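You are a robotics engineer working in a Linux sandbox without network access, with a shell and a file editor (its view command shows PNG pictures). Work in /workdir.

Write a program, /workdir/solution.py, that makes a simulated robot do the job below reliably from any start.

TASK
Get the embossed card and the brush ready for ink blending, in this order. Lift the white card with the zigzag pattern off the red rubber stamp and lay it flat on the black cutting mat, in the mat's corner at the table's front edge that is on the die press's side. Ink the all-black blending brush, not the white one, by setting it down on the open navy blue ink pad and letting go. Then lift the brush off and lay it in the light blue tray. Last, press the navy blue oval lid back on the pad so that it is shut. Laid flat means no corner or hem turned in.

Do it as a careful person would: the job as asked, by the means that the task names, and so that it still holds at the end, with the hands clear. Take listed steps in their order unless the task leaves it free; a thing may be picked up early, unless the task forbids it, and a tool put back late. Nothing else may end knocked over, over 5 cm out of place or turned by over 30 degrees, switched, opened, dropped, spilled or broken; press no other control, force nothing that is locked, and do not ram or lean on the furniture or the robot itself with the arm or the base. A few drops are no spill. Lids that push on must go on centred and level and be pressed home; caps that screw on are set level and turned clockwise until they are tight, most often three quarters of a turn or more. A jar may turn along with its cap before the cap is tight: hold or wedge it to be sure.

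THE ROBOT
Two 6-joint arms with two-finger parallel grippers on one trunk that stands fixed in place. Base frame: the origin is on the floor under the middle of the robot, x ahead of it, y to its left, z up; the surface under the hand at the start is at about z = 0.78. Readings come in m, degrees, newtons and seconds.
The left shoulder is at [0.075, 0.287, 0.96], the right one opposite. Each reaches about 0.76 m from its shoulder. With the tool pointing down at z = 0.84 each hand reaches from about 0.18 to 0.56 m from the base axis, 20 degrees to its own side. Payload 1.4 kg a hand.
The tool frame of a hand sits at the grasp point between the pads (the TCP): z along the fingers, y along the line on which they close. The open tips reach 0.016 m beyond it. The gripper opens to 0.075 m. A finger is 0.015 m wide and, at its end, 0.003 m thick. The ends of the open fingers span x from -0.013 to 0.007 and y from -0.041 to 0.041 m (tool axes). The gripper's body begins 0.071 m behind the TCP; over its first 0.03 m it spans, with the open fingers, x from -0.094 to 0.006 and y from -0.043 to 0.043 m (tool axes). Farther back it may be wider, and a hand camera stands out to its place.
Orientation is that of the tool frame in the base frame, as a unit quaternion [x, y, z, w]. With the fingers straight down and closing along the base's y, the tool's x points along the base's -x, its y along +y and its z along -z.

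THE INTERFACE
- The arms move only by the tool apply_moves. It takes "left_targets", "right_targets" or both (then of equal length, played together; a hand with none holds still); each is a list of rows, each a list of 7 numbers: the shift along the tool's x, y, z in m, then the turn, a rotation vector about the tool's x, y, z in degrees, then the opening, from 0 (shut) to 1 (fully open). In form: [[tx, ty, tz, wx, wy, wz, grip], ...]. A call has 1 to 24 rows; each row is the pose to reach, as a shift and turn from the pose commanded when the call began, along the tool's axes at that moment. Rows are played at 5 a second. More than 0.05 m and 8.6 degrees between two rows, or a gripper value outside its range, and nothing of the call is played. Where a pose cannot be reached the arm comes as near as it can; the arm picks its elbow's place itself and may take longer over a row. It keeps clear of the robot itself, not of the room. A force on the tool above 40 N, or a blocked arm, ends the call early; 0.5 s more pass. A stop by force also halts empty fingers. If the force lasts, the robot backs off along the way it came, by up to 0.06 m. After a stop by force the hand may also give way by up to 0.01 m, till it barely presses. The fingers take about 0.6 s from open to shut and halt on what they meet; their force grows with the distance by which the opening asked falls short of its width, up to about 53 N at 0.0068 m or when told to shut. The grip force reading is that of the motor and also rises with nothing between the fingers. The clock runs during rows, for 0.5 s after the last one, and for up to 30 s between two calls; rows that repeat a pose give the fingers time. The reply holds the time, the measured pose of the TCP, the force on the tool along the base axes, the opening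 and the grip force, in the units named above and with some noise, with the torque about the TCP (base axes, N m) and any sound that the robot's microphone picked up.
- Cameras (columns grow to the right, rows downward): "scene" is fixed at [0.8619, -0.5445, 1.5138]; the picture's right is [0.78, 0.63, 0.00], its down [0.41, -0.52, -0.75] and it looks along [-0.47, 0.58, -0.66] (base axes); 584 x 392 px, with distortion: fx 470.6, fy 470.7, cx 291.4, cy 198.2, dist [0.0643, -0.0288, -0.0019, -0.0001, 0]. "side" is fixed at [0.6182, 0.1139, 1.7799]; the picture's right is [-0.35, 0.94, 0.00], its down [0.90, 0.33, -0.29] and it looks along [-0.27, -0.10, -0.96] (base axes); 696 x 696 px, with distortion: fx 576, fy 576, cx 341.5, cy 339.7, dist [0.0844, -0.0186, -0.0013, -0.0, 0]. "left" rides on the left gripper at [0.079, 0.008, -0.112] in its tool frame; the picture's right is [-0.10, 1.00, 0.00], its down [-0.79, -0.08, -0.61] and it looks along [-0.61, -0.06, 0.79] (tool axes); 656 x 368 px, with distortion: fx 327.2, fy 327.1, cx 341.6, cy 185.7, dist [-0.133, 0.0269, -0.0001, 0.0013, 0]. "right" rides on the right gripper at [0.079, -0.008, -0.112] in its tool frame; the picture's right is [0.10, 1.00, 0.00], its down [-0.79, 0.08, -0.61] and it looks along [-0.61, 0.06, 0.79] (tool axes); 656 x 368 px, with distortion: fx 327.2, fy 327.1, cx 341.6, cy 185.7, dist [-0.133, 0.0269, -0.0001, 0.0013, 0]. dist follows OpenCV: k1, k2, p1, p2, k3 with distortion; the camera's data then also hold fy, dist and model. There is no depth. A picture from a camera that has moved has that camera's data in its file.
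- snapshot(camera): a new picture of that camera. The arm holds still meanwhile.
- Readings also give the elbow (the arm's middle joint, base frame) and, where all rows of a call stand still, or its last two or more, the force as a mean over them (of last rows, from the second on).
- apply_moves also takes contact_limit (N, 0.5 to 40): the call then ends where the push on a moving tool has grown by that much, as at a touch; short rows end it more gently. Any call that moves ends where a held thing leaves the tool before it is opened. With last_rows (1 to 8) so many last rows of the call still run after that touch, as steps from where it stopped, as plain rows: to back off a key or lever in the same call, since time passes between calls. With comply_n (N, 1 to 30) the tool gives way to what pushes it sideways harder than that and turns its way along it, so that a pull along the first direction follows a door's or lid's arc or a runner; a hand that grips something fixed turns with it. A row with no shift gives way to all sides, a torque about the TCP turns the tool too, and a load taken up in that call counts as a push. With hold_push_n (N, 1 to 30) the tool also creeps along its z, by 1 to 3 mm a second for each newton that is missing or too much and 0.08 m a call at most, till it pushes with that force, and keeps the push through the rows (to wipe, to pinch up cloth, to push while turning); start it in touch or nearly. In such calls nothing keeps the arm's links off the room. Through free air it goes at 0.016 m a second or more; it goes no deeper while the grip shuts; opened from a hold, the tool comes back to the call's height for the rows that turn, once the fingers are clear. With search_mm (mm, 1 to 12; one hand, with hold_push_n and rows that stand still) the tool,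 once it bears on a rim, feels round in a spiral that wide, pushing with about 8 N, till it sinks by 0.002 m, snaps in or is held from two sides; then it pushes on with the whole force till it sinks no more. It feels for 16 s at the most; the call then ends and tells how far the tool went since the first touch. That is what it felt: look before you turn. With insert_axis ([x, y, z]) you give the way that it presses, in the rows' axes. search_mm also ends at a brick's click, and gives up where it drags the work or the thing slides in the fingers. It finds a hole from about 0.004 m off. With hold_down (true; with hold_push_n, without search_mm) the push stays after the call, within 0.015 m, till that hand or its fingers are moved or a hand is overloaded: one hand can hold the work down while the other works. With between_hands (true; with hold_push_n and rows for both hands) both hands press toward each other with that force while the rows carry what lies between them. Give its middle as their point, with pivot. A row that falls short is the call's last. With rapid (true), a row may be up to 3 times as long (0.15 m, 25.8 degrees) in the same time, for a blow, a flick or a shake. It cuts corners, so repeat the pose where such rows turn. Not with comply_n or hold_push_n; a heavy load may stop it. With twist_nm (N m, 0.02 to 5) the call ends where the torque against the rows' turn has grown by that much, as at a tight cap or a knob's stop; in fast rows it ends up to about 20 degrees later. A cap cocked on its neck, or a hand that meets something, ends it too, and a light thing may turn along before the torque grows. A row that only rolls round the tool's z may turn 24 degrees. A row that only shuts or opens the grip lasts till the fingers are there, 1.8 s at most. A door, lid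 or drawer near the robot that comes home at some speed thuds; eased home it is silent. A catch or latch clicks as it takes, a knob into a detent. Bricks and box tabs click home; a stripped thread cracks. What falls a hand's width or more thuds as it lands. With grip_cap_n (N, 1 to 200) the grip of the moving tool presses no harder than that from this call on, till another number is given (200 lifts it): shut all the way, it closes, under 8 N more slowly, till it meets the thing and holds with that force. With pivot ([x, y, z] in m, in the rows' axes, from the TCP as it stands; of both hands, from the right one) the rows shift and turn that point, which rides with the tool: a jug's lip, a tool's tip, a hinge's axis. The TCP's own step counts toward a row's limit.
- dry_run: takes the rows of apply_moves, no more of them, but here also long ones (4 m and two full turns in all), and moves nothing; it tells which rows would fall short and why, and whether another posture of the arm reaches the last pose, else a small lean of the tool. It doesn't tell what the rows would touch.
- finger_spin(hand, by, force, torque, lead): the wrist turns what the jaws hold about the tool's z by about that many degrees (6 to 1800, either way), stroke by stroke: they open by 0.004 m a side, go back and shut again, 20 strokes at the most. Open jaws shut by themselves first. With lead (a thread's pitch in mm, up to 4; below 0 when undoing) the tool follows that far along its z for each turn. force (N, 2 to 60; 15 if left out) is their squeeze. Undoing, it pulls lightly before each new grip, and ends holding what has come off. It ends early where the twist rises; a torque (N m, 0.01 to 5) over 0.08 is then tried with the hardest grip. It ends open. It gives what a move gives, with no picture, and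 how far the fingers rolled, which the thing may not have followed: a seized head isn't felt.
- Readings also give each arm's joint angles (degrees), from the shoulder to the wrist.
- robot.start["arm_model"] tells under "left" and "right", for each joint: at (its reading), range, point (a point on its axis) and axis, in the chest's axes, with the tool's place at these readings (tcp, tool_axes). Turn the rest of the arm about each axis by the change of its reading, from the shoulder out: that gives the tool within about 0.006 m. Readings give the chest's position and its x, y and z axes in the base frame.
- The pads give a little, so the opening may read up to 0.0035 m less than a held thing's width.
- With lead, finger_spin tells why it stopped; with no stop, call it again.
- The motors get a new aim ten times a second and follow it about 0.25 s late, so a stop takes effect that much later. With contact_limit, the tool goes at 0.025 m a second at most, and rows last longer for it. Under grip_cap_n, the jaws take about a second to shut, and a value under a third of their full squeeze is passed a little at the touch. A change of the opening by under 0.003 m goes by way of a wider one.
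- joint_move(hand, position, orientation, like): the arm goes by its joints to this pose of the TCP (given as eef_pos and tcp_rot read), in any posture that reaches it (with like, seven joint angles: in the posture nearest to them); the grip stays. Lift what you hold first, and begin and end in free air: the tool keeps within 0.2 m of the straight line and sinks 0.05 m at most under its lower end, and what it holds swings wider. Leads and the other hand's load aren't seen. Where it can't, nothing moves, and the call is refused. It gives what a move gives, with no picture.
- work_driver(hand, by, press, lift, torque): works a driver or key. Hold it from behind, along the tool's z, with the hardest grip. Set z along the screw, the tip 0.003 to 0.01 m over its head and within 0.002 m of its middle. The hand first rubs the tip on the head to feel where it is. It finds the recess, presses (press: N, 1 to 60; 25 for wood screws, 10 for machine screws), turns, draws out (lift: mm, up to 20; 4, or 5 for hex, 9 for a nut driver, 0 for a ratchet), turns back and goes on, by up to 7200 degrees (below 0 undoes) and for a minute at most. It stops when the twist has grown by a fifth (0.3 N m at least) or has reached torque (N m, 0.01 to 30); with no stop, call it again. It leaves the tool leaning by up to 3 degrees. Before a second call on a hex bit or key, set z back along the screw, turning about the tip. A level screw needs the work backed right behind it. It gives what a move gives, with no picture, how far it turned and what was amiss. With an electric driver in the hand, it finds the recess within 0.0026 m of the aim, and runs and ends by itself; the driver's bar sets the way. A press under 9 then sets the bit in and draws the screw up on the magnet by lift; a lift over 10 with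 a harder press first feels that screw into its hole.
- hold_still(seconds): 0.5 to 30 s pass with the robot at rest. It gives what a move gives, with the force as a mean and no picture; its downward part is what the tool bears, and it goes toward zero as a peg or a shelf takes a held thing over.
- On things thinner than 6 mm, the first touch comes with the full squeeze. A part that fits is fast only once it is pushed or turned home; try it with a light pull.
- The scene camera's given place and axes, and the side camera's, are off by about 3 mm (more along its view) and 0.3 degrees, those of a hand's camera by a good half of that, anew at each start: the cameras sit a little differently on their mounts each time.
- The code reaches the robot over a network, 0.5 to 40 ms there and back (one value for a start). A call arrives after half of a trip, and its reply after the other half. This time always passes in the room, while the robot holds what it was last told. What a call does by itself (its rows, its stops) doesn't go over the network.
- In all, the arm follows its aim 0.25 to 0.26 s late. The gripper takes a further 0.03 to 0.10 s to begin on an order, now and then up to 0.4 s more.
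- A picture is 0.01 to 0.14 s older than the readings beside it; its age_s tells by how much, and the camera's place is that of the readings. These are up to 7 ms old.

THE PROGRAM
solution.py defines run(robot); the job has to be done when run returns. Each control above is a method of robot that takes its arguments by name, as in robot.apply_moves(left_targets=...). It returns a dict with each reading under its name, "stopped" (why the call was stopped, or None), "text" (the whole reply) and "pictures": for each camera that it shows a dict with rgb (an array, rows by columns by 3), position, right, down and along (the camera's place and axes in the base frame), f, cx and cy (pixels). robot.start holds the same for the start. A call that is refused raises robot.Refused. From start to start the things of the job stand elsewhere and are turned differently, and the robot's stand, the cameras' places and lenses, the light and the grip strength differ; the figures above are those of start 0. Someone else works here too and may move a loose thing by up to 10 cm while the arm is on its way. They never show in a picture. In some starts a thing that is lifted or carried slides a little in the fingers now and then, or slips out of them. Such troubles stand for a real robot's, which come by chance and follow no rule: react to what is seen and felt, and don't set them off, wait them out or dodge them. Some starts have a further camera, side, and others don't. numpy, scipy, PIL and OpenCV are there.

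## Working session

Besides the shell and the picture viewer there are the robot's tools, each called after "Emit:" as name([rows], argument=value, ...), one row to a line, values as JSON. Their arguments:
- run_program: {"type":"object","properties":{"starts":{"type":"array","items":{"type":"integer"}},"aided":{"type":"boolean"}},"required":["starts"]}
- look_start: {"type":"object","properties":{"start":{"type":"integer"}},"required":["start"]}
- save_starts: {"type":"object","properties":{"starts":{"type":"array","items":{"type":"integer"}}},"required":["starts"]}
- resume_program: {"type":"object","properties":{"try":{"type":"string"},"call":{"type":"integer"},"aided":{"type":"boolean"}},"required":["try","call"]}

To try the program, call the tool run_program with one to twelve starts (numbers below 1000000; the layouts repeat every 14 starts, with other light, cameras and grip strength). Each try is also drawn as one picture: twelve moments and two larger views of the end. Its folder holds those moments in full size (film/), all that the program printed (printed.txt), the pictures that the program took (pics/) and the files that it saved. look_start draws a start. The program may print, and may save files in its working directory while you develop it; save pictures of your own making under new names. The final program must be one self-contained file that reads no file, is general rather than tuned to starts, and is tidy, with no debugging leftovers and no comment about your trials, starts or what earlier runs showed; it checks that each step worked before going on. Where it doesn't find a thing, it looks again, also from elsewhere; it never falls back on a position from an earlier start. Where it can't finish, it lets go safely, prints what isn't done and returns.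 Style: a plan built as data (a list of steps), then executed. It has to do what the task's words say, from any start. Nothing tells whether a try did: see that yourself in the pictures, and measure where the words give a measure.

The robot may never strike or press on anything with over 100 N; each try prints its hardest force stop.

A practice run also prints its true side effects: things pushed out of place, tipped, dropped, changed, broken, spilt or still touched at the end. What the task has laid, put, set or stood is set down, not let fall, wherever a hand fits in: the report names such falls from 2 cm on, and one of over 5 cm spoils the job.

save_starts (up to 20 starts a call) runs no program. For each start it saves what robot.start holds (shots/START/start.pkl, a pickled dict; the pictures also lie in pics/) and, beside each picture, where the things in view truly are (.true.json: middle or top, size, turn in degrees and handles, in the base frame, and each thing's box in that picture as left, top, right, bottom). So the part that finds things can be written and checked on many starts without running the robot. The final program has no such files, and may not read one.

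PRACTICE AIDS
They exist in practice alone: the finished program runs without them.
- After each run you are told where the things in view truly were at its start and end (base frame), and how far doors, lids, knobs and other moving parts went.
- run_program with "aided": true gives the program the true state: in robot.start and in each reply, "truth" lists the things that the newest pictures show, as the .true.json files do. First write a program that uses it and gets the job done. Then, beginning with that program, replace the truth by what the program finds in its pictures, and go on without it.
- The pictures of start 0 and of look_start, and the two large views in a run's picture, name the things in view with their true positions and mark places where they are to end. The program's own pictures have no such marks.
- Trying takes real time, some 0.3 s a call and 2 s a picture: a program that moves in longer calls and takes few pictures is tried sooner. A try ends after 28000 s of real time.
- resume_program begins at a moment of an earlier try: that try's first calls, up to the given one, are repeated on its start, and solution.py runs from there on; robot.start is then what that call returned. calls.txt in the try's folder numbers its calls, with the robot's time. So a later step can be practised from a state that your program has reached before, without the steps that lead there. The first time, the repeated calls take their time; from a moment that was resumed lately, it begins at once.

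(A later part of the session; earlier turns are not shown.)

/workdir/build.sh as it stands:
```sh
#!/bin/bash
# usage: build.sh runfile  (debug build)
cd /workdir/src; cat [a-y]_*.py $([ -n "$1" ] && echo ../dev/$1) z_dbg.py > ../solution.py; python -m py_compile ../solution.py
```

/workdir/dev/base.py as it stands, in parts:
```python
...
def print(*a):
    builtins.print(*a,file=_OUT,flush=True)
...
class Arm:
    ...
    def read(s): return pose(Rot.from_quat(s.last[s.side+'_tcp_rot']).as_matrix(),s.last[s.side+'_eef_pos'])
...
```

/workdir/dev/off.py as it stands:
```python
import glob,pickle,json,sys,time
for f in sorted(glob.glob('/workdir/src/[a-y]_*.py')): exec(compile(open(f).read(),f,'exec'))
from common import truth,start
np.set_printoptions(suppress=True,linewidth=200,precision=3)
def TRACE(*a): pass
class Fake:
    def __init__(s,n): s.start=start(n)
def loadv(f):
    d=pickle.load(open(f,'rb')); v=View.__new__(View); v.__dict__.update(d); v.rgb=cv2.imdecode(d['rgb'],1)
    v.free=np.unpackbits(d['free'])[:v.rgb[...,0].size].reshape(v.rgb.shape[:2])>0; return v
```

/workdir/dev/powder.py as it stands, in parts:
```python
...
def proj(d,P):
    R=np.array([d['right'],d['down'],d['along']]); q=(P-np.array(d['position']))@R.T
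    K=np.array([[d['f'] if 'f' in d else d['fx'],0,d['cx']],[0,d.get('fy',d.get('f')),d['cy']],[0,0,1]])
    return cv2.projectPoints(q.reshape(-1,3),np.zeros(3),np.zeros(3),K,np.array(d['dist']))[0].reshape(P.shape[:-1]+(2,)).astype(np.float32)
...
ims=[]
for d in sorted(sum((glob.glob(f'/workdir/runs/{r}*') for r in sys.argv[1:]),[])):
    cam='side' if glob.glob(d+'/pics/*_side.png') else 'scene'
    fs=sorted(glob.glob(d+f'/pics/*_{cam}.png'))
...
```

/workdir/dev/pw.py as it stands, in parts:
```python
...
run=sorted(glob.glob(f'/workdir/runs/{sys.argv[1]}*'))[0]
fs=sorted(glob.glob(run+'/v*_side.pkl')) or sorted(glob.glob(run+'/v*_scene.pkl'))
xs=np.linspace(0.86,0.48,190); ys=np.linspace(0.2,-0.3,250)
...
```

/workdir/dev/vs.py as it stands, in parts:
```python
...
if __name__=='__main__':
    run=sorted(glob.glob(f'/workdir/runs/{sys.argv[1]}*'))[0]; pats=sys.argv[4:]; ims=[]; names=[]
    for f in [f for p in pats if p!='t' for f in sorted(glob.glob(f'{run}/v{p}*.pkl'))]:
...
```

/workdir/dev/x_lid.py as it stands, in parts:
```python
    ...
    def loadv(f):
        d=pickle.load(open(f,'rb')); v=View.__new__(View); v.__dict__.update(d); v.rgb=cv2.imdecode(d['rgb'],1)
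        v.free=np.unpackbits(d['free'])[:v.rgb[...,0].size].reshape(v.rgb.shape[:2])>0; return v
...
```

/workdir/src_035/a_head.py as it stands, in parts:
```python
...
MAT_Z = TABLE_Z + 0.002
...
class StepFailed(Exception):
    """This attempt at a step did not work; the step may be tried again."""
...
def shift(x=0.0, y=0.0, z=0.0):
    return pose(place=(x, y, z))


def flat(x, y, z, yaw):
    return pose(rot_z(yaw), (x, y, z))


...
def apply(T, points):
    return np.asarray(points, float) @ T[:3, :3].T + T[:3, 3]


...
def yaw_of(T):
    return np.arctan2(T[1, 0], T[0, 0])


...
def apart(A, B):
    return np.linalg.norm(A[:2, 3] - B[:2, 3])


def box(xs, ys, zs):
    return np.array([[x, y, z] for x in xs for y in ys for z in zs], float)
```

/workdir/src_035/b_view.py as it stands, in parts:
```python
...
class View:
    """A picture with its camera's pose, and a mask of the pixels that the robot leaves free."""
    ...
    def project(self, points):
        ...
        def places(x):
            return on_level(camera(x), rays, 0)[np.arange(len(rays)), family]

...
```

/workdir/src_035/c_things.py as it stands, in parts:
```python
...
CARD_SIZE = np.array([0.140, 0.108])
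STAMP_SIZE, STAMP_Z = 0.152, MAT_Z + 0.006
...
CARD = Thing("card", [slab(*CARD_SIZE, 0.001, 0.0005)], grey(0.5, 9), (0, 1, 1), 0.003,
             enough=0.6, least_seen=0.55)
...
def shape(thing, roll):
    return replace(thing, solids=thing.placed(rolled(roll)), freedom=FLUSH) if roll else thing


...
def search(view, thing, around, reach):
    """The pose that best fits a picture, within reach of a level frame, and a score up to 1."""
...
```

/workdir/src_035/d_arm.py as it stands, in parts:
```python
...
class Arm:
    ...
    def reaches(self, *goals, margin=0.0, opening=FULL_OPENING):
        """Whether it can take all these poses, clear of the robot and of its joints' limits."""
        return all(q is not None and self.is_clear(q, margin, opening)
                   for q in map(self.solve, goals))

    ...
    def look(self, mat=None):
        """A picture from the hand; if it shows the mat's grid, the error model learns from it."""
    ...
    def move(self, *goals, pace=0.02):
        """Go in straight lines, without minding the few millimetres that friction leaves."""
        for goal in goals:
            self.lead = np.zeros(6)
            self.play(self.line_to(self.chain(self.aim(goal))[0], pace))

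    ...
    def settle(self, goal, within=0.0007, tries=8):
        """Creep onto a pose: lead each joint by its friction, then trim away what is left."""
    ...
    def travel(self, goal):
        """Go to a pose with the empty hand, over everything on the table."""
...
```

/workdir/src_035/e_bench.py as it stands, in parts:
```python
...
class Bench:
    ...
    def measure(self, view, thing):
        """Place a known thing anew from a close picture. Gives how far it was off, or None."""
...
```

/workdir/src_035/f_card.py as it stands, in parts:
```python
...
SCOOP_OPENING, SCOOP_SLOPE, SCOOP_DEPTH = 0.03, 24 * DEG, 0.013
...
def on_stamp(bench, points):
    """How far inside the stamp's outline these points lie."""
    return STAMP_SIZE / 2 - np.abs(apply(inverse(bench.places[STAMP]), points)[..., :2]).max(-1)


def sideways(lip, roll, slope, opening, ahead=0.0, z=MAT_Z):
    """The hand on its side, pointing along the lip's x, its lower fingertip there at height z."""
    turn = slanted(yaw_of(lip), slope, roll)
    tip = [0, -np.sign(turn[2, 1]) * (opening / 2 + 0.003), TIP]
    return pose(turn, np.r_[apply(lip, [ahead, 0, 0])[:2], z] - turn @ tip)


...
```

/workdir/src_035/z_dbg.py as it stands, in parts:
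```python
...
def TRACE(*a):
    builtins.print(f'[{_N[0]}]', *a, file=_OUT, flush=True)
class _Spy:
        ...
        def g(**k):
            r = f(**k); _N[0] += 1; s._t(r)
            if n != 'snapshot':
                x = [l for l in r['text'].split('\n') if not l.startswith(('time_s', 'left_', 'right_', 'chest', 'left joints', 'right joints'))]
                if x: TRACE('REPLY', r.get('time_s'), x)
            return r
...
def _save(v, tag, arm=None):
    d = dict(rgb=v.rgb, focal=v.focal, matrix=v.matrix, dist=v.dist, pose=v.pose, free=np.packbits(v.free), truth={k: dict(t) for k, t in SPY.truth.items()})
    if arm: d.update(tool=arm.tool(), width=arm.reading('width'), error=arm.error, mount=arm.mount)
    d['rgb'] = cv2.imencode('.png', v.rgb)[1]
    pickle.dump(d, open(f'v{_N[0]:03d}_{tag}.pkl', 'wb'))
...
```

View /workdir/dev/t.png

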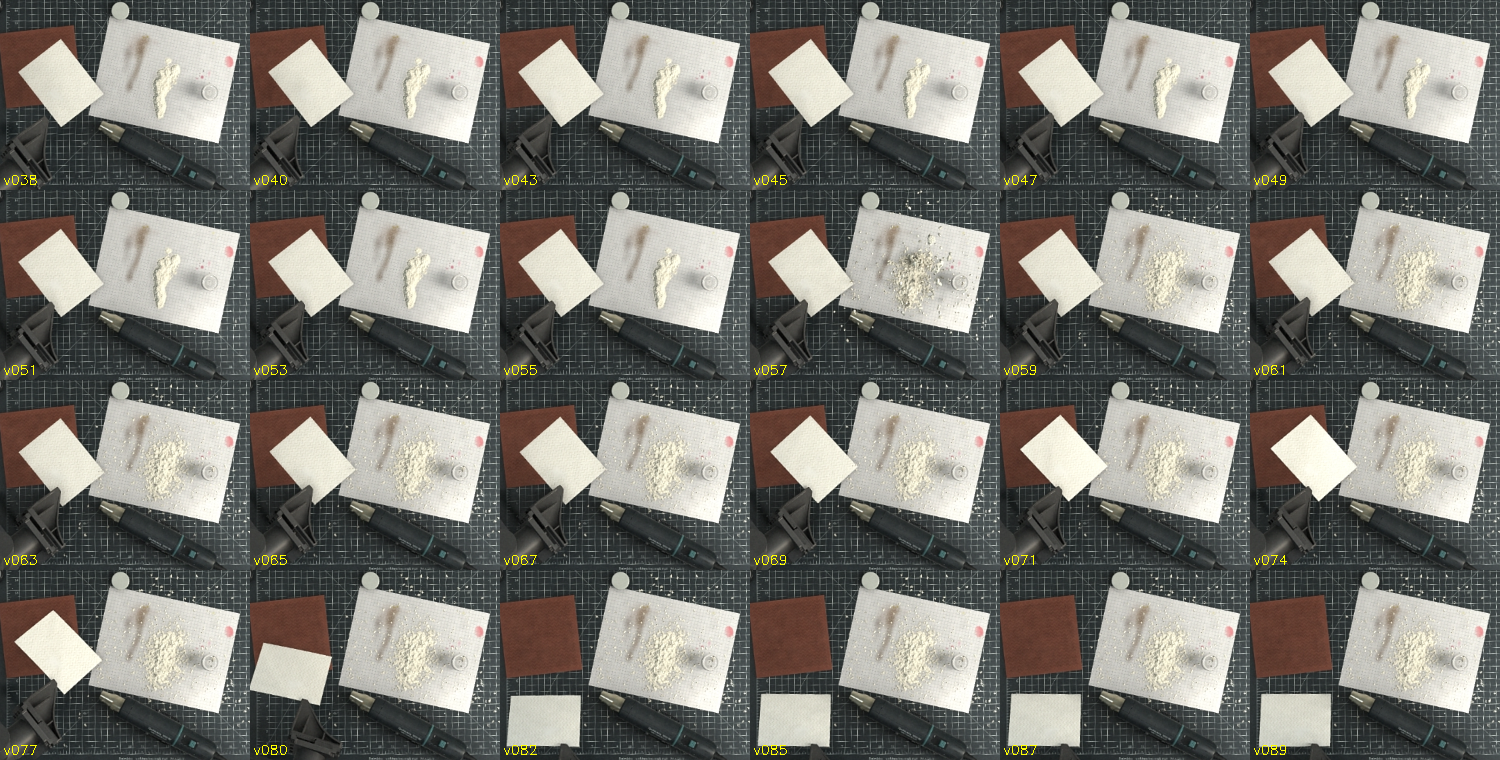

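```bash
cd /workdir && cat > dev/matshift.py <<'EOF'
# matshift.py RUNPREFIX... : shift of the mat between first and last side picture, and growth of the powder's spread
import sys,glob,json,cv2,numpy as np
def proj(d,P):
    R=np.array([d['right'],d['down'],d['along']]); q=(P-np.array(d['position']))@R.T
    K=np.array([[d['f'] if 'f' in d else d['fx'],0,d['cx']],[0,d.get('fy',d.get('f')),d['cy']],[0,0,1]])
    return cv2.projectPoints(q.reshape(-1,3),np.zeros(3),np.zeros(3),K,np.array(d['dist']))[0].reshape(P.shape[:-1]+(2,)).astype(np.float32)
def patch(f,x,y):
    xs=np.arange(*x,0.001); ys=np.arange(*y,0.001)
    P=np.stack([*np.meshgrid(xs,ys,indexing='ij'),np.full((len(xs),len(ys)),0.782)],-1)
    m=proj(json.load(open(f[:-4]+'.json')),P)
    return cv2.remap(cv2.imread(f,0),m[...,0],m[...,1],cv2.INTER_CUBIC).astype(np.float32)
for d in sorted(sum((glob.glob(f'/workdir/runs/{r}*') for r in sys.argv[1:]),[])):
    fs=sorted(glob.glob(d+f'/pics/*_side.png'))
    if not fs: continue
    out=[]
    for x,y in (((0.44,0.56),(-0.1,0.02)),((0.6,0.8),(0.15,0.22)),((0.45,0.8),(-0.42,-0.33))):
        a,b=patch(fs[2],x,y),patch(fs[-1],x,y)
        try: W=cv2.findTransformECC(a,b,np.eye(2,3,dtype=np.float32),cv2.MOTION_TRANSLATION)[1]; out.append(W[::-1,2].round(2))
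        except cv2.error: out.append(None)
    print(d.split('/')[-1],*out)
EOF
python dev/matshift.py 036 037
cat > dev/ms2.py <<'EOF'
from vs import *
run=sorted(glob.glob(f'/workdir/runs/{sys.argv[1]}*'))[0]
fs=sorted(glob.glob(run+'/v*_side.pkl'))
def patch(v,x,y):
    xs=np.arange(*x,0.001); ys=np.arange(*y,0.001)
    P=np.stack([*np.meshgrid(xs,ys,indexing='ij'),np.full((len(xs),len(ys)),0.782)],-1)
    m=v.project(P.reshape(-1,3)).reshape(len(xs),len(ys),2).astype(np.float32)
    return cv2.remap(cv2.cvtColor(v.rgb,cv2.COLOR_RGB2GRAY),m[...,0],m[...,1],cv2.INTER_CUBIC).astype(np.float32)
v0=loadv(fs[2])
for f in fs[3:int(sys.argv[2])]:
    v=loadv(f); out=[]
    for x,y in (((0.44,0.56),(-0.2,-0.02)),((0.45,0.8),(-0.42,-0.35))):
        W=cv2.findTransformECC(patch(v0,x,y),patch(v,x,y),np.eye(2,3,dtype=np.float32),cv2.MOTION_TRANSLATION)[1]; out.append(W[::-1,2].round(2))
    h=((0.62,0.78),(-0.19,-0.07))
    print(os.path.basename(f),*out,'powder diff',np.abs(patch(v0,*h)-patch(v,*h)).mean().round(1))
EOF
cd dev; python ms2.py 037_start102 22; python ms2.py 037_start101 26; grep 'watch\|settle' ../runs/037_start101/out.txt | sed -n '/watch/,$p' | head -36 | cut -c1-120
```

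```text
036_start100 [ 0.4  -0.14] None [-0.  0.]
036_start101 [ 0.61 -0.26] [14.6  -0.29] [ 0.35 -0.33]
036_start102 [ 0.36 -0.14] [13.24 -0.09] [ 0.03 -0.32]
036_start103 [ 0.29 -0.14] [15.92 -0.04] [ 0.17 -0.19]
036_start104 [ 0.35 -0.13] [13.07 -0.1 ] [ 0.23 -0.22]
036_start105 [ 0.3  -0.16] [12.28 -0.11] [ 0.16 -0.19]
036_start106 [ 0.   -0.09] [ 0.13 -0.01] [-0.01 -0.01]
036_start107 [ 0.5  -0.49] [10.37 -0.26] [ 0.31 -0.35]
036_start108 [-0.04  0.  ] [1.07 0.01] None
036_start109 [0.63 0.02] [17.43 -0.26] [ 0.24 -0.26]
036_start110 [ 0.48 -0.17] None [ 0.14 -0.21]
036_start111 [ 0.48 -0.01] [14.61 -0.2 ] [ 0.14 -0.29]
037_start101 [ 0.53 -0.23] [19.02 -0.16] [ 0.28 -0.26]
037_start102 [ 0.52 -0.17] [14.   -0.21] [ 0.08 -0.42]
v010_side.pkl [0.01 0.01] [ 0.01 -0.01] powder diff 1.8
v038_side.pkl [0.   0.01] [-0.  0.] powder diff 2.8
v040_side.pkl [-0.  0.] [0. 0.] powder diff 2.8
v043_side.pkl [-0. -0.] [-0.  0.] powder diff 2.8
v045_side.pkl [0.   0.01] [ 0.01 -0.  ] powder diff 2.7
v047_side.pkl [ 0.16 -0.1 ] [-0.  -0.1] powder diff 2.9
v049_side.pkl [ 0.16 -0.12] [-0.02 -0.09] powder diff 2.9
v051_side.pkl [ 0.18 -0.15] [-0.01 -0.11] powder diff 2.9
v053_side.pkl [ 0.17 -0.14] [-0.   -0.12] powder diff 3.0
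v055_side.pkl [ 0.17 -0.14] [-0.01 -0.12] powder diff 3.0
v057_side.pkl [ 0.24 -0.19] [ 0.01 -0.17] powder diff 21.1
v059_side.pkl [ 0.25 -0.15] [-0.   -0.17] powder diff 14.1
v061_side.pkl [ 0.37 -0.17] [ 0.04 -0.28] powder diff 14.3
v063_side.pkl [ 0.36 -0.18] [ 0.02 -0.28] powder diff 14.2
v065_side.pkl [ 0.5  -0.21] [ 0.08 -0.39] powder diff 14.1
v067_side.pkl [ 0.5  -0.22] [ 0.08 -0.39] powder diff 14.2
v069_side.pkl [ 0.49 -0.22] [ 0.08 -0.38] powder diff 14.2
v071_side.pkl [ 0.49 -0.24] [ 0.1  -0.38] powder diff 14.3
v074_side.pkl [ 0.51 -0.2 ] [ 0.1 -0.4] powder diff 14.3
v019_side.pkl [ 0.   -0.02] [-0. -0.] powder diff 1.9
v049_side.pkl [-0.01 -0.02] [-0.01 -0.01] powder diff 2.8
v051_side.pkl [ 0.   -0.02] [-0.01 -0.  ] powder diff 2.8
v054_side.pkl [ 0.01 -0.01] [-0.02 -0.01] powder diff 2.8
v056_side.pkl [-0.01 -0.02] [-0.03 -0.02] powder diff 2.8
v058_side.pkl [ 0.12 -0.03] [ 0.07 -0.08] powder diff 20.1
v060_side.pkl [ 0.19 -0.04] [ 0.09 -0.1 ] powder diff 13.0
v062_side.pkl [ 0.22 -0.04] [ 0.12 -0.12] powder diff 13.0
v064_side.pkl [ 0.22 -0.05] [ 0.12 -0.11] powder diff 13.0
v066_side.pkl [ 0.2  -0.07] [ 0.13 -0.13] powder diff 13.1
v068_side.pkl [ 0.23 -0.06] [ 0.15 -0.11] powder diff 13.1
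v070_side.pkl [ 0.27 -0.07] [ 0.15 -0.14] powder diff 13.1
v072_side.pkl [ 0.36 -0.11] [ 0.22 -0.21] powder diff 13.0
v074_side.pkl [ 0.36 -0.11] [ 0.23 -0.22] powder diff 13.2
v076_side.pkl [ 0.44 -0.17] [ 0.23 -0.24] powder diff 13.1
v078_side.pkl [ 0.46 -0.18] [ 0.25 -0.28] powder diff 13.3
v080_side.pkl [ 0.46 -0.17] [ 0.25 -0.27] powder diff 13.0
v082_side.pkl [ 0.46 -0.17] [ 0.26 -0.26] powder diff 13.1
v085_side.pkl [ 0.47 -0.16] [ 0.25 -0.27] powder diff 13.1
v088_side.pkl [ 0.46 -0.19] [ 0.27 -0.28] powder diff 13.3
v091_side.pkl [ 0.45 -0.19] [ 0.25 -0.26] powder diff 13.2
v093_side.pkl [ 0.5  -1.35] [ 0.27 -0.26] powder diff 13.2
v096_side.pkl [ 0.42 -1.37] [ 0.27 -0.26] powder diff 13.2
[49] watch [0.6156 0.1161 0.8867] [4.5, -1.5, -1.3] 0.0304
[51] watch [0.6177 0.1157 0.8628] [0.2, -0.4, 2.2] 0.0304
[54] watch [0.6166 0.1146 0.8156] [-3.8, 1.7, 2.6] 0.0304
[56] watch [0.6167 0.1128 0.8163] [-3.0, 1.2, 2.2] 0.0304
[56]   settle 1 [0.6179 0.1126 0.817 ] [ 1.2 -0.2  0.7] [ 0.8 -1.3  1.3] [-3.0, 1.2, 2.2]
[58] watch [0.6212 0.1119 0.8063] [-2.4, 2.0, 4.6] 0.0304
[60] watch [0.623  0.111  0.8062] [-7.3, 1.7, 6.5] 0.0302
[62] watch [0.6236 0.1106 0.806 ] [-2.3, 1.0, 4.0] 0.0302
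[62]   settle 2 [0.6191 0.111  0.801 ] [-4.5  0.4 -5. ] [ -6.9  -0.3 -12.6] [-2.3, 1.0, 4.0]
[64] watch [0.6242 0.1099 0.8074] [2.9, 1.1, -4.9] 0.0304
[66] watch [0.624  0.1096 0.807 ] [-2.0, 0.9, 1.2] 0.0304
[66]   settle 1 [0.6215 0.1078 0.805 ] [-2.5 -1.8 -2. ] [-3.3 -2.5 -4.5] [-2.0, 0.9, 1.2]
[68] watch [0.6249 0.1038 0.8064] [-3.9, 1.2, 3.7] 0.0304
[70] watch [0.6259 0.1034 0.8064] [-4.8, 1.7, 3.3] 0.0304
[70]   settle 1 [0.6254 0.1028 0.805 ] [-0.5 -0.6 -1.5] [-0.  -1.1 -2.9] [-4.8, 1.7, 3.3]
[72] watch [0.6302 0.0999 0.8068] [-3.6, 2.1, 2.1] 0.0304
[74] watch [0.6306 0.0992 0.8065] [-4.3, 2.9, 3.6] 0.0302
[74]   settle 1 [0.6292 0.0977 0.805 ] [-1.4 -1.4 -1.5] [-1.5 -2.3 -3.4] [-4.3, 2.9, 3.6]
[76] watch [0.6328 0.0939 0.8063] [-6.2, 2.3, 4.2] 0.0304
[78] watch [0.6347 0.0931 0.8067] [-4.2, 1.8, 2.5] 0.0304
[78]   settle 1 [0.633  0.0927 0.805 ] [-1.7 -0.3 -1.8] [-1.  -1.  -3.1] [-4.2, 1.8, 2.5]
[80] watch [0.6344 0.0932 0.8053] [-4.8, 2.4, 2.1] 0.0047
[82] watch [0.6357 0.0901 0.827 ] [0.7, -0.1, -3.1] 0.0047
[82]   settle 0 [0.6354 0.0896 0.8305] [-0.3 -0.5  3.5] [-0.2 -0.3  3.5] [0.7, -0.1, -3.1]
[85] watch [0.6353 0.0902 0.8267] [0.1, 0.1, 0.3] 0.0013
[88] watch [0.6294 0.0985 0.8484] [1.7, -0.8, -3.7] 0.0013
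[88]   settle 0 [0.6293 0.0976 0.8532] [-0.1 -1.   4.8] [0. 0. 0.] [1.7, -0.8, -3.7]
[91] watch [0.589  0.0924 0.8472] [-1.4, 1.0, -1.0] 0.0013
[93] watch [0.5044 0.0702 0.8477] [3.3, -1.7, -2.5] 0.0013
[96] watch [0.502  0.0705 0.8297] [-0.1, 1.5, 2.1] 0.0013
[96]   settle 0 [0.5022 0.0695 0.8302] [ 0.2 -1.   0.5] [0. 0. 0.] [-0.1, 1.5, 2.1]
[98] watch [0.5019 0.0709 0.8297] [-0.8, 1.0, 2.4] 0.0047
[100] watch [0.5035 0.071  0.8167] [0.3, 1.1, -2.6] 0.0047
[100]   settle 0 [0.5042 0.0694 0.8186] [ 0.7 -1.6  2. ] [0. 0. 0.] [0.3, 1.1, -2.6]
[103] watch [0.5033 0.0708 0.8163] [-0.7, 0.1, -2.4] 0.0118
[106] watch [0.5041 0.0704 0.8173] [-1.7, 0.9, -1.8] 0.0258
```

```bash
cd /workdir && cat > dev/felt.py <<'EOF'
import re,glob,numpy as np
np.set_printoptions(suppress=True,linewidth=200,precision=1)
F=[]
for f in sorted(glob.glob('/workdir/runs/0[23]*/out.txt')):
    L=open(f).read().split('\n')
    idx=[i for i,l in enumerate(L) if '] loose ' in l]
    if not idx: continue
    i=idx[0]
    S=[]
    for j,l in enumerate(L[:i]):
        m=re.search(r'settle (\d) \[(.*?)\] \[(.*?)\] \[(.*?)\] \[(.*?)\]',l)
        if m: S.append((j,*[np.array(g.replace(',',' ').split(),float) for g in m.groups()[1:]]))
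    if len(S)<8: continue
    feel=S[-6]; pre=S[-7]
    if abs(pre[1][2]-feel[1][2]-0.016)>0.0003: continue
    felt=-4-feel[2][2]
    slide=np.array([felt-1-s[2][2] for s in S[-5:-1]])
    st=S[:-7]
    stroke=np.array([-s[2][2] for s in st[-6:]])
    F.append((felt,slide.mean(),stroke[-3:].mean()))
    print(f.split('/')[3],'felt',round(felt,1),'slide',slide,'stroke',stroke, 'pre miss',pre[2])
F=np.array(F); print(F.mean(0),F.std(0),np.corrcoef(F.T))
EOF
python dev/felt.py | tail -60
```

```text
021_start12 felt -1.8 slide [-1.  -1.8 -1.5 -1.8] stroke [1.4 2.9 3.2 3.3 2.9 3. ] pre miss [-0.3 -0.1 -0.2]
021_start25 felt 2.2 slide [3.9 2.8 2.8 2.9] stroke [4.9 7.5 7.4 7.1 7.6 7.4] pre miss [0.6 0.1 1.8]
021_start33 felt -0.7 slide [ 0.8 -0.3 -0.2 -0.3] stroke [2.  4.3 4.8 4.4 4.7 4.3] pre miss [ 0.3 -0.8  0. ]
022_start28 felt -0.2 slide [0.8 0.1 0.5 0.1] stroke [2.7 4.9 4.9 4.9 5.5 5.3] pre miss [-0.5  0.7 -0.4]
022_start29 felt -3.6 slide [-3.2 -3.4 -3.3 -3.3] stroke [1.1 3.6 4.  3.4 3.5 3. ] pre miss [ 0.5 -0.4  1.4]
022_start30 felt 0.0 slide [0.9 0.3 0.4 0.6] stroke [2.8 5.  4.7 4.7 4.7 4.5] pre miss [-0.   0.1  1.1]
022_start31 felt 1.5 slide [2.6 1.9 2.2 2. ] stroke [3.9 6.3 6.  6.2 6.2 6.4] pre miss [ 0.7 -1.3  0.5]
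022_start32 felt 0.6 slide [1.8 0.9 1.5 1.5] stroke [3.1 5.6 5.  5.5 5.3 5.5] pre miss [ 0.4 -0.8  0.8]
022_start34 felt -2.4 slide [-2.3 -2.3 -2.4 -2.4] stroke [0.5 2.4 2.4 2.4 2.3 2.3] pre miss [ 1.5 -0.1  2. ]
022_start35 felt 1.1 slide [2.8 1.8 1.9 1.8] stroke [3.9 6.3 6.3 6.3 6.1 6.2] pre miss [ 0.3 -0.8 -0. ]
022_start36 felt 1.7 slide [3.7 2.7 2.8 2.8] stroke [4.4 7.6 7.6 7.1 7.1 6.7] pre miss [0.2 0.3 1.7]
022_start37 felt -0.1 slide [1.3 0.3 0.6 0.4] stroke [2.5 5.  5.1 4.6 4.8 4.7] pre miss [-0.8  0.8 -0.5]
022_start38 felt 0.5 slide [3.  0.9 0.8 0.7] stroke [2.  3.7 3.6 3.6 3.7 3.8] pre miss [-0.2  0.5  2. ]
022_start39 felt -0.1 slide [1.2 0.1 0.4 0.4] stroke [2.7 5.5 5.  4.9 4.8 5.1] pre miss [-0.8 -0.7 -1.8]
022_start40 felt -1.0 slide [-0.1 -1.2 -1.1 -0.9] stroke [0.7 3.  3.5 3.  3.1 3.2] pre miss [ 0.7 -0.8  0.8]
025_start0 felt -0.9 slide [ 0.  -0.6 -0.5 -0.7] stroke [1.8 3.6 4.1 3.7 3.6 3.8] pre miss [ 1.1 -0.4  1.8]
025_start1 felt -1.7 slide [-0.5 -1.4 -1.4 -1.5] stroke [1.6 4.4 4.4 4.  4.1 4.2] pre miss [ 0.2 -0.9  0.5]
025_start8 felt -1.0 slide [ 0.2 -0.7 -0.6 -0.5] stroke [2.  4.7 4.1 4.4 4.4 4.3] pre miss [-0.7 -0.9 -1.6]
025_start9 felt 1.8 slide [3.3 2.6 2.8 2.6] stroke [4.4 6.5 6.7 6.8 6.9 6.6] pre miss [ 0.8 -0.9  1.3]
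029_start41 felt -0.9 slide [ 0.  -0.8 -0.7 -0.5] stroke [1.2 3.2 3.2 3.4 3.4 3.4] pre miss [ 0.2 -1.1  0.7]
029_start42 felt 2.1 slide [3.4 3.  3.2 2.9] stroke [4.6 7.  7.3 7.1 7.  7.6] pre miss [-0.2 -0.5  0.7]
029_start44 felt 3.2 slide [4.4 3.7 4.1 3.5] stroke [5.  7.1 7.6 7.1 7.1 7.3] pre miss [0.9 0.  0.6]
029_start45 felt -0.3 slide [ 0.4  0.1 -0.2 -0.2] stroke [2.  3.8 4.1 3.8 3.6 3.6] pre miss [ 0.1 -0.9  2.5]
029_start46 felt 2.3 slide [3.6 3.2 2.9 2.9] stroke [4.8 7.4 7.2 7.1 7.5 7. ] pre miss [ 0.9 -0.2 -0. ]
029_start47 felt 2.2 slide [4.1 3.  3.  3.2] stroke [4.5 7.5 7.1 7.4 7.1 7. ] pre miss [-1.3  0.3 -1.8]
029_start50 felt 0.2 slide [1.6 0.7 0.3 0.7] stroke [3.4 5.3 5.4 5.1 4.9 5. ] pre miss [-0.3 -0.5 -0.7]
029_start52 felt -0.6 slide [ 1.6 -0.2 -0.4 -0.1] stroke [0.7 2.5 2.2 2.6 2.5 2.4] pre miss [-0.8 -0.7 -3.1]
029_start54 felt -0.2 slide [1.3 0.2 0.4 0.5] stroke [2.  4.7 4.8 4.6 4.6 4.7] pre miss [ 0.8 -1.3  1.9]
035_start43 felt -0.4 slide [1.3 0.1 0.  0. ] stroke [2.3 5.  5.1 5.3 5.4 5.1] pre miss [ 1.2 -0.   1.4]
035_start46 felt 1.8 slide [3.  2.3 2.4 2.1] stroke [4.2 6.5 6.5 6.6 6.8 6.5] pre miss [-0.6 -0.5 -1.1]
035_start48 felt -2.8 slide [-2.7 -2.7 -2.6 -2.6] stroke [0.6 3.1 2.8 2.5 2.8 2.7] pre miss [0.2 0.2 0.1]
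035_start49 felt -0.4 slide [ 1.   0.  -0.2  0.1] stroke [1.6 4.1 4.3 4.1 4.  3.7] pre miss [ 0.3 -1.1  2. ]
035_start51 felt -0.9 slide [ 0.2 -0.1 -0.6 -0.4] stroke [2.  4.  3.6 3.4 3.9 3.9] pre miss [ 0.6 -0.7  1.1]
035_start53 felt 3.6 slide [5.3 4.2 4.3 4.5] stroke [5.3 7.8 7.9 8.  8.  7.9] pre miss [0.9 0.1 2. ]
035_start55 felt -3.6 slide [-4.7 -4.5 -4.4 -4.7] stroke [ 1.6  0.   0.1 -0.1  0.3  0.4] pre miss [-0.4 -0.1 -0.4]
035_start56 felt -2.8 slide [-3.  -2.7 -2.9 -2.7] stroke [-0.1  1.4  0.9  1.2  1.   1.5] pre miss [0.1 0.2 0.8]
037_start101 felt 1.0 slide [2.  1.5 1.5 1.8] stroke [3.1 5.7 5.1 5.3 5.5 5.2] pre miss [ 1.2 -0.2  0.7]
037_start102 felt -0.8 slide [ 0.3 -0.3 -0.3 -0.2] stroke [1.2 3.9 3.8 3.4 3.5 3.6] pre miss [-0.3 -1.   0.6]
[-0.   0.6  4.7] [1.8 2.1 1.8] [[1.  1.  0.9]
 [1.  1.  0.9]
 [0.9 0.9 1. ]]
```

```bash
cd /workdir && cat src/a_head.py src/b_view.py
```

```text
"""Lay the card in the mat's corner, ink the black brush, put it in the tray, shut the ink pad.

The fixed cameras give the rough layout. Each arm measures its own reading error against the
cutting mat's grid, and every grasp and placement is aimed and checked with the hand's camera.
Lengths are in metres and angles in radians, in the base frame, unless a name says otherwise.
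"""
from collections import defaultdict
from dataclasses import dataclass, replace
from functools import cached_property, lru_cache, partial
from itertools import chain, combinations, islice, product
from operator import itemgetter
from typing import Callable, NamedTuple

import cv2
import numpy as np
from scipy import ndimage
from scipy.optimize import least_squares
from scipy.spatial.transform import Rotation

DEG = np.pi / 180

TABLE_Z = 0.78
MAT_Z = TABLE_Z + 0.002
MAT_SIZE = (0.470, 0.622)
GRID_PITCH = 0.0127
STAND_FRONT, STAND_TOP = 0.15, 0.893    # the slab that the robot's arms stand on

TRAVEL_Z = TABLE_Z + 0.115              # of the TCP, over everything on the table
FULL_OPENING = 0.075
TIP = 0.016                             # how far the fingertips reach beyond the TCP
DOWN = np.diag([-1.0, 1.0, -1.0])       # fingers down, closing along the base's y


class StepFailed(Exception):
    """This attempt at a step did not work; the step may be tried again."""


class NoGrasp(StepFailed):
    """As a thing lies now, no arm can take it to its place."""


class TargetUnseen(StepFailed):
    """With a thing in hand, the place where it is to go is not to be seen."""


# ---------------------------------------------------------------------------- geometry

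def rot(vector):
    return cv2.Rodrigues(np.asarray(vector, float))[0]


def rot_z(angle):
    return rot([0, 0, angle])


def rotvec(matrix):
    return Rotation.from_matrix(matrix).as_rotvec()


def pose(turn=np.eye(3), place=(0, 0, 0)):
    T = np.eye(4)
    T[:3, :3], T[:3, 3] = turn, place
    return T


def shift(x=0.0, y=0.0, z=0.0):
    return pose(place=(x, y, z))


def flat(x, y, z, yaw):
    return pose(rot_z(yaw), (x, y, z))


def nudge(change):
    return pose(rot(change[3:]), change[:3])


def inverse(T):
    return pose(T[:3, :3].T, -T[:3, :3].T @ T[:3, 3])


def apply(T, points):
    return np.asarray(points, float) @ T[:3, :3].T + T[:3, 3]


def difference(A, B):
    """Shift and turn, along the base's axes, that take pose B to pose A."""
    return np.r_[A[:3, 3] - B[:3, 3], rotvec(A[:3, :3] @ B[:3, :3].T)]


def between(A, B, part):
    step = difference(B, A) * part
    return pose(rot(step[3:]) @ A[:3, :3], A[:3, 3] + step[:3])


def yaw_of(T):
    return np.arctan2(T[1, 0], T[0, 0])


def tilt_of(T):
    return np.arctan2(np.hypot(*T[:2, 2]), T[2, 2])


def wrap(value, period=2 * np.pi):
    return (value + period / 2) % period - period / 2


def apart(A, B):
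    return np.linalg.norm(A[:2, 3] - B[:2, 3])


def box(xs, ys, zs):
    return np.array([[x, y, z] for x in xs for y in ys for z in zs], float)


# ---------------------------------------------------------------------------- pictures

class View:
    """A picture with its camera's pose, and a mask of the pixels that the robot leaves free."""

    def __init__(self, picture):
        self.rgb = np.ascontiguousarray(picture["rgb"])
        self.focal = picture["f"]
        self.matrix = np.array([[picture["f"], 0, picture["cx"]],
                                [0, picture.get("fy", picture["f"]), picture["cy"]], [0, 0, 1.0]])
        self.dist = np.array(picture.get("dist", np.zeros(5)), float)
        axes = np.array([picture["right"], picture["down"], picture["along"]]).T
        self.pose = pose(Rotation.from_matrix(axes).as_matrix(), picture["position"])
        self.free = np.ones(self.rgb.shape[:2], bool)

    def project(self, points):
        local = apply(inverse(self.pose), points)
        depth = np.maximum(local[..., 2], 1e-3)
        x, y = local[..., 0] / depth, local[..., 1] / depth
        r = np.minimum(x * x + y * y, 2.5)
        k1, k2, p1, p2, k3 = self.dist
        gain = 1 + r * (k1 + r * (k2 + r * k3))
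        bent = np.stack([x * gain + 2 * p1 * x * y + p2 * (r + 2 * x * x),
                         y * gain + 2 * p2 * x * y + p1 * (r + 2 * y * y)], -1)
        return np.clip(bent * np.diag(self.matrix)[:2] + self.matrix[:2, 2], -5000, 5000)

    def rays(self, pixels):
        pixels = np.asarray(pixels, float).reshape(-1, 1, 2)
        ideal = cv2.undistortPointsIter(pixels, self.matrix, self.dist, None, None, (3, 30, 1e-8))
        return np.c_[ideal.reshape(-1, 2), np.ones(len(pixels))]

    def sample(self, image, pixels):
        """An image's values at a 2-D array of pixels, and whether each of them shows the room."""
        pixels = np.asarray(pixels, np.float32)
        values = cv2.remap(image.astype(np.float32), pixels, None, cv2.INTER_LINEAR,
                           borderMode=cv2.BORDER_REPLICATE)
        return values, cv2.remap(self.free.astype(np.uint8), pixels, None, cv2.INTER_NEAREST) > 0

    @cached_property
    def balanced(self):
        """The colours as shares of the table's white, which takes out exposure and cast."""
        rows, columns = (6 * index for index in np.nonzero(self.free[::6, ::6]))
        white = np.percentile(self.rgb, 90, axis=(0, 1))
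        if len(rows):
            spots = on_level(self.pose, self.rays(np.c_[columns, rows]), TABLE_Z)
            on_table = (spots[:, 0] > STAND_FRONT) & (np.hypot(*spots.T) < 0.95)
            table = self.rgb[rows, columns][on_table]
            if len(table) > 50:
                light = table.mean(1)
                white = np.median(table[light >= 0.7 * np.percentile(light, 97)], axis=0)
        return cv2.GaussianBlur((self.rgb / np.maximum(white, 1)).astype(np.float32), (0, 0), 0.7)

    @cached_property
    def hsv(self):
        return cv2.split(cv2.cvtColor(self.balanced, cv2.COLOR_RGB2HSV))

    def hide(self, solids=(), balls=(), margin=1):
        """Mark convex solids and (centre, radius) balls as standing in front of the room."""
        hidden = np.zeros(self.free.shape, np.uint8)
        for corners in solids:
            cv2.fillConvexPoly(hidden, cv2.convexHull(self.project(corners).astype(np.int32)), 1)
        for centre, radius in balls:
            x, y, depth = apply(inverse(self.pose), centre)
            if depth > 0.03 and np.hypot(x, y) < 1.55 * depth:
                u, v = self.project(centre)
                cv2.circle(hidden, (int(u), int(v)), int(radius * self.focal / depth), 1, -1)
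        self.free &= cv2.dilate(hidden, np.ones((2 * margin + 1,) * 2, np.uint8)) == 0


def on_level(camera, rays, z):
    """Where rays of a camera with this pose meet the level z."""
    way = rays @ camera[:3, :3].T
    return camera[:2, 3] + way[:, :2] * ((z - camera[2, 3]) / np.minimum(way[:, 2], -1e-3))[:, None]


def bright_lines(view):
    """Rays to points on thin bright lines, and to points one pixel farther along those lines."""
    grey = view.rgb.astype(np.float32).mean(2)
    smooth, gx, gy, xx, xy, yy = (ndimage.gaussian_filter(grey, 1.1, order=order) for order in
                                  ((0, 0), (0, 1), (1, 0), (0, 2), (1, 1), (2, 0)))
    spread = np.hypot((xx - yy) / 2, xy)
    across, along = (xx + yy) / 2 - spread, (xx + yy) / 2 + spread
    angle = 0.5 * np.arctan2(2 * xy, xx - yy)
    offset = (gx * np.sin(angle) - gy * np.cos(angle)) / np.minimum(across, -1e-6)
    ground = cv2.morphologyEx(smooth, cv2.MORPH_OPEN, np.ones((9, 9), np.uint8))
    crest = (ndimage.binary_erosion(view.free, iterations=3) & (np.abs(offset) < 0.6)
             & (-across > np.maximum(1.2, 0.025 * ground)) & (np.abs(along) < -0.5 * across))
    rows, columns = np.nonzero(crest)
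    if not len(rows):
        return np.zeros((0, 3)), np.zeros((0, 3))
    cos, sin, offset = np.cos(angle[crest]), np.sin(angle[crest]), offset[crest]
    pixels = np.c_[columns - offset * sin, rows + offset * cos]
    return view.rays(pixels), view.rays(pixels + np.c_[cos, sin])


def locate_on_grid(view, mat):
    """The camera's pose in the mat's frame, up to whole squares, and its covariance; or None."""
    guess = inverse(mat) @ view.pose
    rays, ahead = bright_lines(view)
    spots = on_level(guess, rays, 0)
    pixel = (((spots - guess[:2, 3]) ** 2).sum(1) + guess[2, 3] ** 2) / guess[2, 3] / view.focal
    keep = (pixel < 0.0028) & (np.abs(spots) < np.array(MAT_SIZE) / 2).all(1)
    if keep.sum() < 600:
        return None
    rays, spots, pixel = rays[keep], spots[keep], pixel[keep]
    run = on_level(guess, ahead[keep], 0) - spots
    angle = np.arctan2(run[:, 1], run[:, 0])
    square = np.exp(4j * angle)
    prior = np.array([0.05, 0.05, 0.02, 0.1, 0.1, 0.1]) ** -2

    def grow(seed):
        reach = np.linalg.norm(spots - seed, axis=1)
        yaw = np.angle(square[reach < 0.03].sum()) / 4
        family = (np.abs(np.cos(angle - yaw)) > np.sqrt(0.5)).astype(int)
        first = shift(*seed) @ pose(rot_z(-yaw)) @ shift(*-seed) @ guess
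        place = np.zeros(len(rays))
        for f in (0, 1):
            waves = np.array([[m * np.cos(a), m * np.sin(a)] for m in np.linspace(0.8, 1.25, 16)
                              for a in yaw + (90 * f + np.arange(-8, 9, 2)) * DEG])
            near = spots[(reach < 0.03) & (family == f)] - seed
            echo = np.exp(2j * np.pi / GRID_PITCH * near @ waves.T).sum(0)
            best = np.abs(echo).argmax()
            phase = np.angle(echo[best]) * GRID_PITCH / (2 * np.pi)
            place[family == f] = ((spots[family == f] - seed) @ waves[best]
                                  + seed[f] - wrap(seed[f] + phase, GRID_PITCH))

        def camera(x):
            return pose(rot(x[3:]) @ first[:3, :3], first[:3, 3] + x[:3])

        def places(x):
            return on_level(camera(x), rays, 0)[np.arange(len(rays)), family]

        x = np.zeros(6)
        for radius in (0.03, 0.03, 0.04, 0.05, 0.06, 0.08, 0.1, 0.12, 0.15, 0.2, 0.3, 0.5, 0.5):
            miss = wrap(place, GRID_PITCH)
            weight = ((reach < radius) * (np.cos(4 * (angle - yaw)) > 0.4)
                      / (1 + (miss / 0.0008) ** 2) ** 2 / pixel ** 2)
            for _ in range(2):
                now = places(x)
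                slope = np.stack([(places(x + e) - now) / 1e-5 for e in np.eye(6) * 1e-5], 1)
                normal = slope.T @ (slope * weight[:, None]) + np.diag(prior)
                pull = slope.T @ (weight * (place - miss - now)) - prior * x
                x = x + np.linalg.solve(normal, pull)
            place = places(x)
        on_line = np.cos(2 * np.pi * place / GRID_PITCH)
        quality = min(on_line[family == f].sum() / ((family == f).sum() + 50) for f in (0, 1))
        sane = abs(x[2]) < 0.05 and np.abs(x[3:]).max() < 14 * DEG and abs(yaw) < 16 * DEG
        return quality * sane, camera(x), np.linalg.inv(normal)

    seeds = spots[::len(spots) // 60]
    votes = [abs((square * np.sqrt(pixel))[np.linalg.norm(spots - s, axis=1) < 0.03].sum())
             for s in seeds]
    quality, camera, covariance = max(map(grow, seeds[np.argsort(votes)[-4:]]), key=lambda g: g[0])
    return (camera, covariance) if quality > 0.4 else None
```

```bash
cd /workdir && grep -n "STAMP\|CARD" src/c_things.py && sed -n '/def resting/,/def inspect/p' src/e_bench.py | head -90 && sed -n '/def inspect/,/^def /p' src/e_bench.py | head -50 && sed -n '/^def lower/,/^def /p' src/g_carry.py
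```

```text
69:CARD_SIZE = np.array([0.140, 0.108])
70:STAMP_SIZE, STAMP_Z = 0.152, MAT_Z + 0.006
82:STAMP = Thing("rubber stamp", [slab(STAMP_SIZE, STAMP_SIZE, 0.006, 0.002)],
85:CARD = Thing("card", [slab(*CARD_SIZE, 0.001, 0.0005)], grey(0.5, 9), (0, 1, 1), 0.003,
    def resting(self, thing, T):
        """The pose in which a thing lies at this place, given what is under it."""
        def over(support, point=(0, 0, 0)):
            known = support in self.places
            return apply(inverse(self.places[support]) @ T, point)[:2] if known else np.ones(2)

        level = flat(*T[:2, 3], TABLE_Z, yaw_of(T))
        if thing is CARD and np.abs(over(STAMP)).max() < STAMP_SIZE / 2:
            return shift(z=STAMP_Z - TABLE_Z) @ level
        if thing is BRUSH and np.linalg.norm(over(PAD, (BRUSH_HEEL, 0, 0)) / FELT_SIZE) < 0.55:
            return level @ shift(BRUSH_HEEL, 0, FELT_HEIGHT) @ ON_ITS_HEEL
        if thing is BRUSH and (np.abs(over(TRAY)) < TRAY_INSIDE / 2).all():
            return shift(z=TRAY_FLOOR) @ level
        if thing is LID and np.linalg.norm(over(PAD)) < 0.02:
            return shift(z=LID_SEAT) @ level
        return shift(z=MAT_Z - TABLE_Z) @ level if thing in (CARD, STAMP) else level

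    def wide_views(self, ways, fixed_first=True):
        """Sets of pictures of the whole table: from the fixed cameras, then from each hand."""
        for source in [None] * fixed_first + self.body.arms + [None] * (not fixed_first):
            for arm in self.body.arms:
                arm.park()
            yield self.body.overview() if source is None else self.sweep(source, ways)

    def sweep(self, arm, ways):
        views, arm.opening = [], FULL_OPENING
        for heading, slope in ways:
            turn = slanted(arm.outward * heading * DEG, slope * DEG, 0)
            ahead = rot_z(arm.outward * heading * DEG)[:2, 0]
            goal = pose(turn, np.r_[arm.shoulder[:2] + 0.28 * ahead, TABLE_Z + 0.2])
            if arm.reaches(goal):
                arm.travel(goal)
                views.append(arm.look())
        return views

    def find(self, thing):
        """Where a thing is; if that is not known, its part of the table is searched."""
        if thing in self.places:
            return self.places[thing]
        if thing is MAT:
            around, reach = shift(0.7, 0, TABLE_Z), (0.25, 0.7)
        elif thing in (CARD, STAMP):
            around, reach = shift(z=0.004) @ self.find(MAT), np.array(MAT_SIZE) / 2 + 0.02
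        else:
            around, reach = shift(0.39, 0, TABLE_Z), (0.23, 0.6)
        for views in self.wide_views(TABLE_SWEEP, thing not in self.doubted):
            sightings = [s for view in views for s in self.spot(view, thing, around, reach)]
            if sightings:
                self.places[thing] = max(sightings, key=Sighting.merit).pose
                return self.places[thing]
        raise StepFailed(f"the {thing.name} is not to be seen")

    def spot(self, view, thing, around, reach):
        """Search one picture for a thing. Gives the sure sightings."""
        rolls = BRUSH_ROLLS[:3] if thing is BRUSH else [0]
        finds = (search(view, shape(thing, roll), around, reach) for roll in rolls)
        promising = UNSEEN + 0.23 * thing.enough
        sightings = (self.sight(view, thing, T) for T, score in finds if score > promising)
        return [s for s in sightings if s.matched > thing.enough and s.in_sight > thing.least_seen]

    def sight(self, view, thing, T):
        """Fit a thing that is expected near a pose."""
        pixels = thing.grain * 3 * view.focal / np.linalg.norm((view.pose - T)[:3, 3])
        first = int(np.clip(pixels, 5, 24))
        reaches = first, first // 2 + 1, 4
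        if thing is BRUSH:
            rough = fit_brush(view, self.resting(BRUSH, T), reaches, self.rolls[BRUSH])
            sighting = fit_brush(view, self.resting(BRUSH, rough.pose), reaches, self.rolls[BRUSH])
        else:
            sighting = fit([view], thing, self.resting(thing, T), reaches)
        TRACE('   fit', thing.name, sighting.roll, round(sighting.matched, 2), round(sighting.in_sight, 2), ERR(thing, sighting.pose))
        return sighting

    def measure(self, view, thing):
        """Place a known thing anew from a close picture. Gives how far it was off, or None."""
        before = self.places[thing]
        sighting = self.sight(view, thing, before)
        if sighting.matched < thing.enough or sighting.in_sight < 0.3:
            nearby = self.spot(view, thing, flat(*before[:3, 3], 0), 0.14)
            sighting = max(nearby, key=Sighting.merit, default=sighting)
        if sighting.matched < 0.8 * thing.enough or sighting.in_sight < 0.3:
            return None
        turned = yaw_of(sighting.pose) - yaw_of(before)
        self.places[thing] = sighting.pose @ pose(rot_z(wrap(turned, thing.period) - turned))
        self.rolls[thing] = sighting.roll
        if thing is LID and self.lettering:
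            self.places[LID] = self.lettering.locate(view, self.places[LID])
        return apart(sighting.pose, before)

    def crowding(self, solids, others=()):
    def inspect(self, arm, thing, turn=None):
        """Go and measure a thing from close by, from other sides if need be. Gives the picture."""
        spot = self.find(thing)[:3, 3]
        self.prepare(arm)
        first = [] if turn is None else [T for T in [viewpoint(spot, turn)] if arm.reaches(T)]
        for goal in chain(first, islice(viewpoints(arm, spot, CLOSE_VIEWS), 2)):
            arm.rise()
            arm.opening = FULL_OPENING
            arm.travel(goal)
            view = arm.look()
            if self.measure(view, thing) is not None:
                return view
        self.forget(thing)
        raise StepFailed(f"the {thing.name} is not where it was seen before")

    def prepare(self, arm):
        """Clear the way for an arm; before its first job, let it learn its error from the grid."""
        self.body.other(arm).park()
        if arm in self.calibrated:
            return
        spot = apply(self.grid, [0.07 - MAT_SIZE[0] / 2, arm.outward * (MAT_SIZE[1] / 2 - 0.08), 0])
        arm.opening, looks = FULL_OPENING, {}
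        for goal in islice(viewpoints(arm, spot, GRID_VIEWS), 5):
            arm.travel(goal)
            looks[arm.look(self.grid)] = arm.joints()
        for view, q in looks.items():
            view.pose = arm.tool(q) @ arm.camera()
        mat, matched, *_ = fit(list(looks), MAT, self.places[MAT], (30, 12, 4))
        TRACE('mat by hand', round(matched, 2), ERR(MAT, mat))
        if matched > 0.5:   # the grid leaves a shift by whole squares open; the edges settle it
            arm.error[DRIFT] += spot - apply(mat @ inverse(self.places[MAT]), spot)
        self.calibrated.add(arm)


def find_mat(bench):
def lower(arm, goal, within):
    """Line up just over a pose, then come straight down on it."""
    arm.settle(shift(z=0.006) @ goal, within)
    arm.settle(goal, 2 * within, tries=2)


def push_home(arm, most):
```

```bash
cd /workdir && cat > dev/r_feel.py <<'EOF'


PLAN = [PLAN[0], PLAN[1], replace(PLAN[2], attempts=1)]
def watch(arm, tag):
    cam = arm.body.cameras[0]
    v = View(arm.body.robot.snapshot(camera=cam)["pictures"][cam]); _save(v, cam)
    TRACE('watch', tag)
def scoop_card(bench, arm, scoop):
    def hand(ahead, height):
        return sideways(bench.places[CARD] @ scoop.lip, scoop.roll, SCOOP_SLOPE, SCOOP_OPENING,
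                        ahead, MAT_Z + height)
    arm.opening = SCOOP_OPENING
    lip = bench.places[CARD] @ scoop.lip
    spots = apply(bench.places[CARD], box(*np.outer(CARD_SIZE, np.linspace(-0.35, 0.35, 9)), (0,)))
    spots = sorted(spots[on_stamp(bench, spots) > 0.012], key=lambda s: np.linalg.norm(s - lip[:3, 3]))
    touches = (sideways(flat(*s, yaw_of(lip)), scoop.roll, SCOOP_SLOPE, SCOOP_OPENING, z=STAMP_Z) for s in spots)
    touch = next((T for T in touches if arm.reaches(T, shift(z=0.03) @ T)), None)
    TRACE('touch', None if touch is None else apart(touch, hand(0, 0)))
    watch(arm, 'before')
    arm.travel(shift(z=0.03) @ touch)
    arm.settle(shift(z=0.012) @ touch, 0.0015, tries=2)
    for z in (0.006, 0.002, -0.002, -0.006):
        miss = arm.settle(shift(z=z) @ touch, tries=1)
        TRACE('CARD', z * 1000, round((z - miss[2]) * 1000, 2), (miss[:2] * 1000).round(1))
    arm.move(shift(z=0.03) @ touch, pace=0.01)
    watch(arm, 'after card feel')
    arm.move(hand(-0.015, 0.05))
    off = bench.measure(arm.look(), CARD)
    TRACE('moved', off)
    arm.settle(hand(-0.012, 0.012), 0.0015, tries=3)
    for z in np.arange(0.008, -0.0085, -0.0015):
        miss = arm.settle(hand(-0.012, z), tries=1)
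        TRACE('MAT', round(z * 1000, 1), round((z - miss[2]) * 1000, 2), (miss[:2] * 1000).round(1))
        if miss[2] < -0.0035:
            break
    watch(arm, 'after mat feel')
    arm.move(hand(-0.015, 0.05))
    raise StepFailed('enough')
EOF
./build.sh r_feel.py
```

```text
(no output)
```

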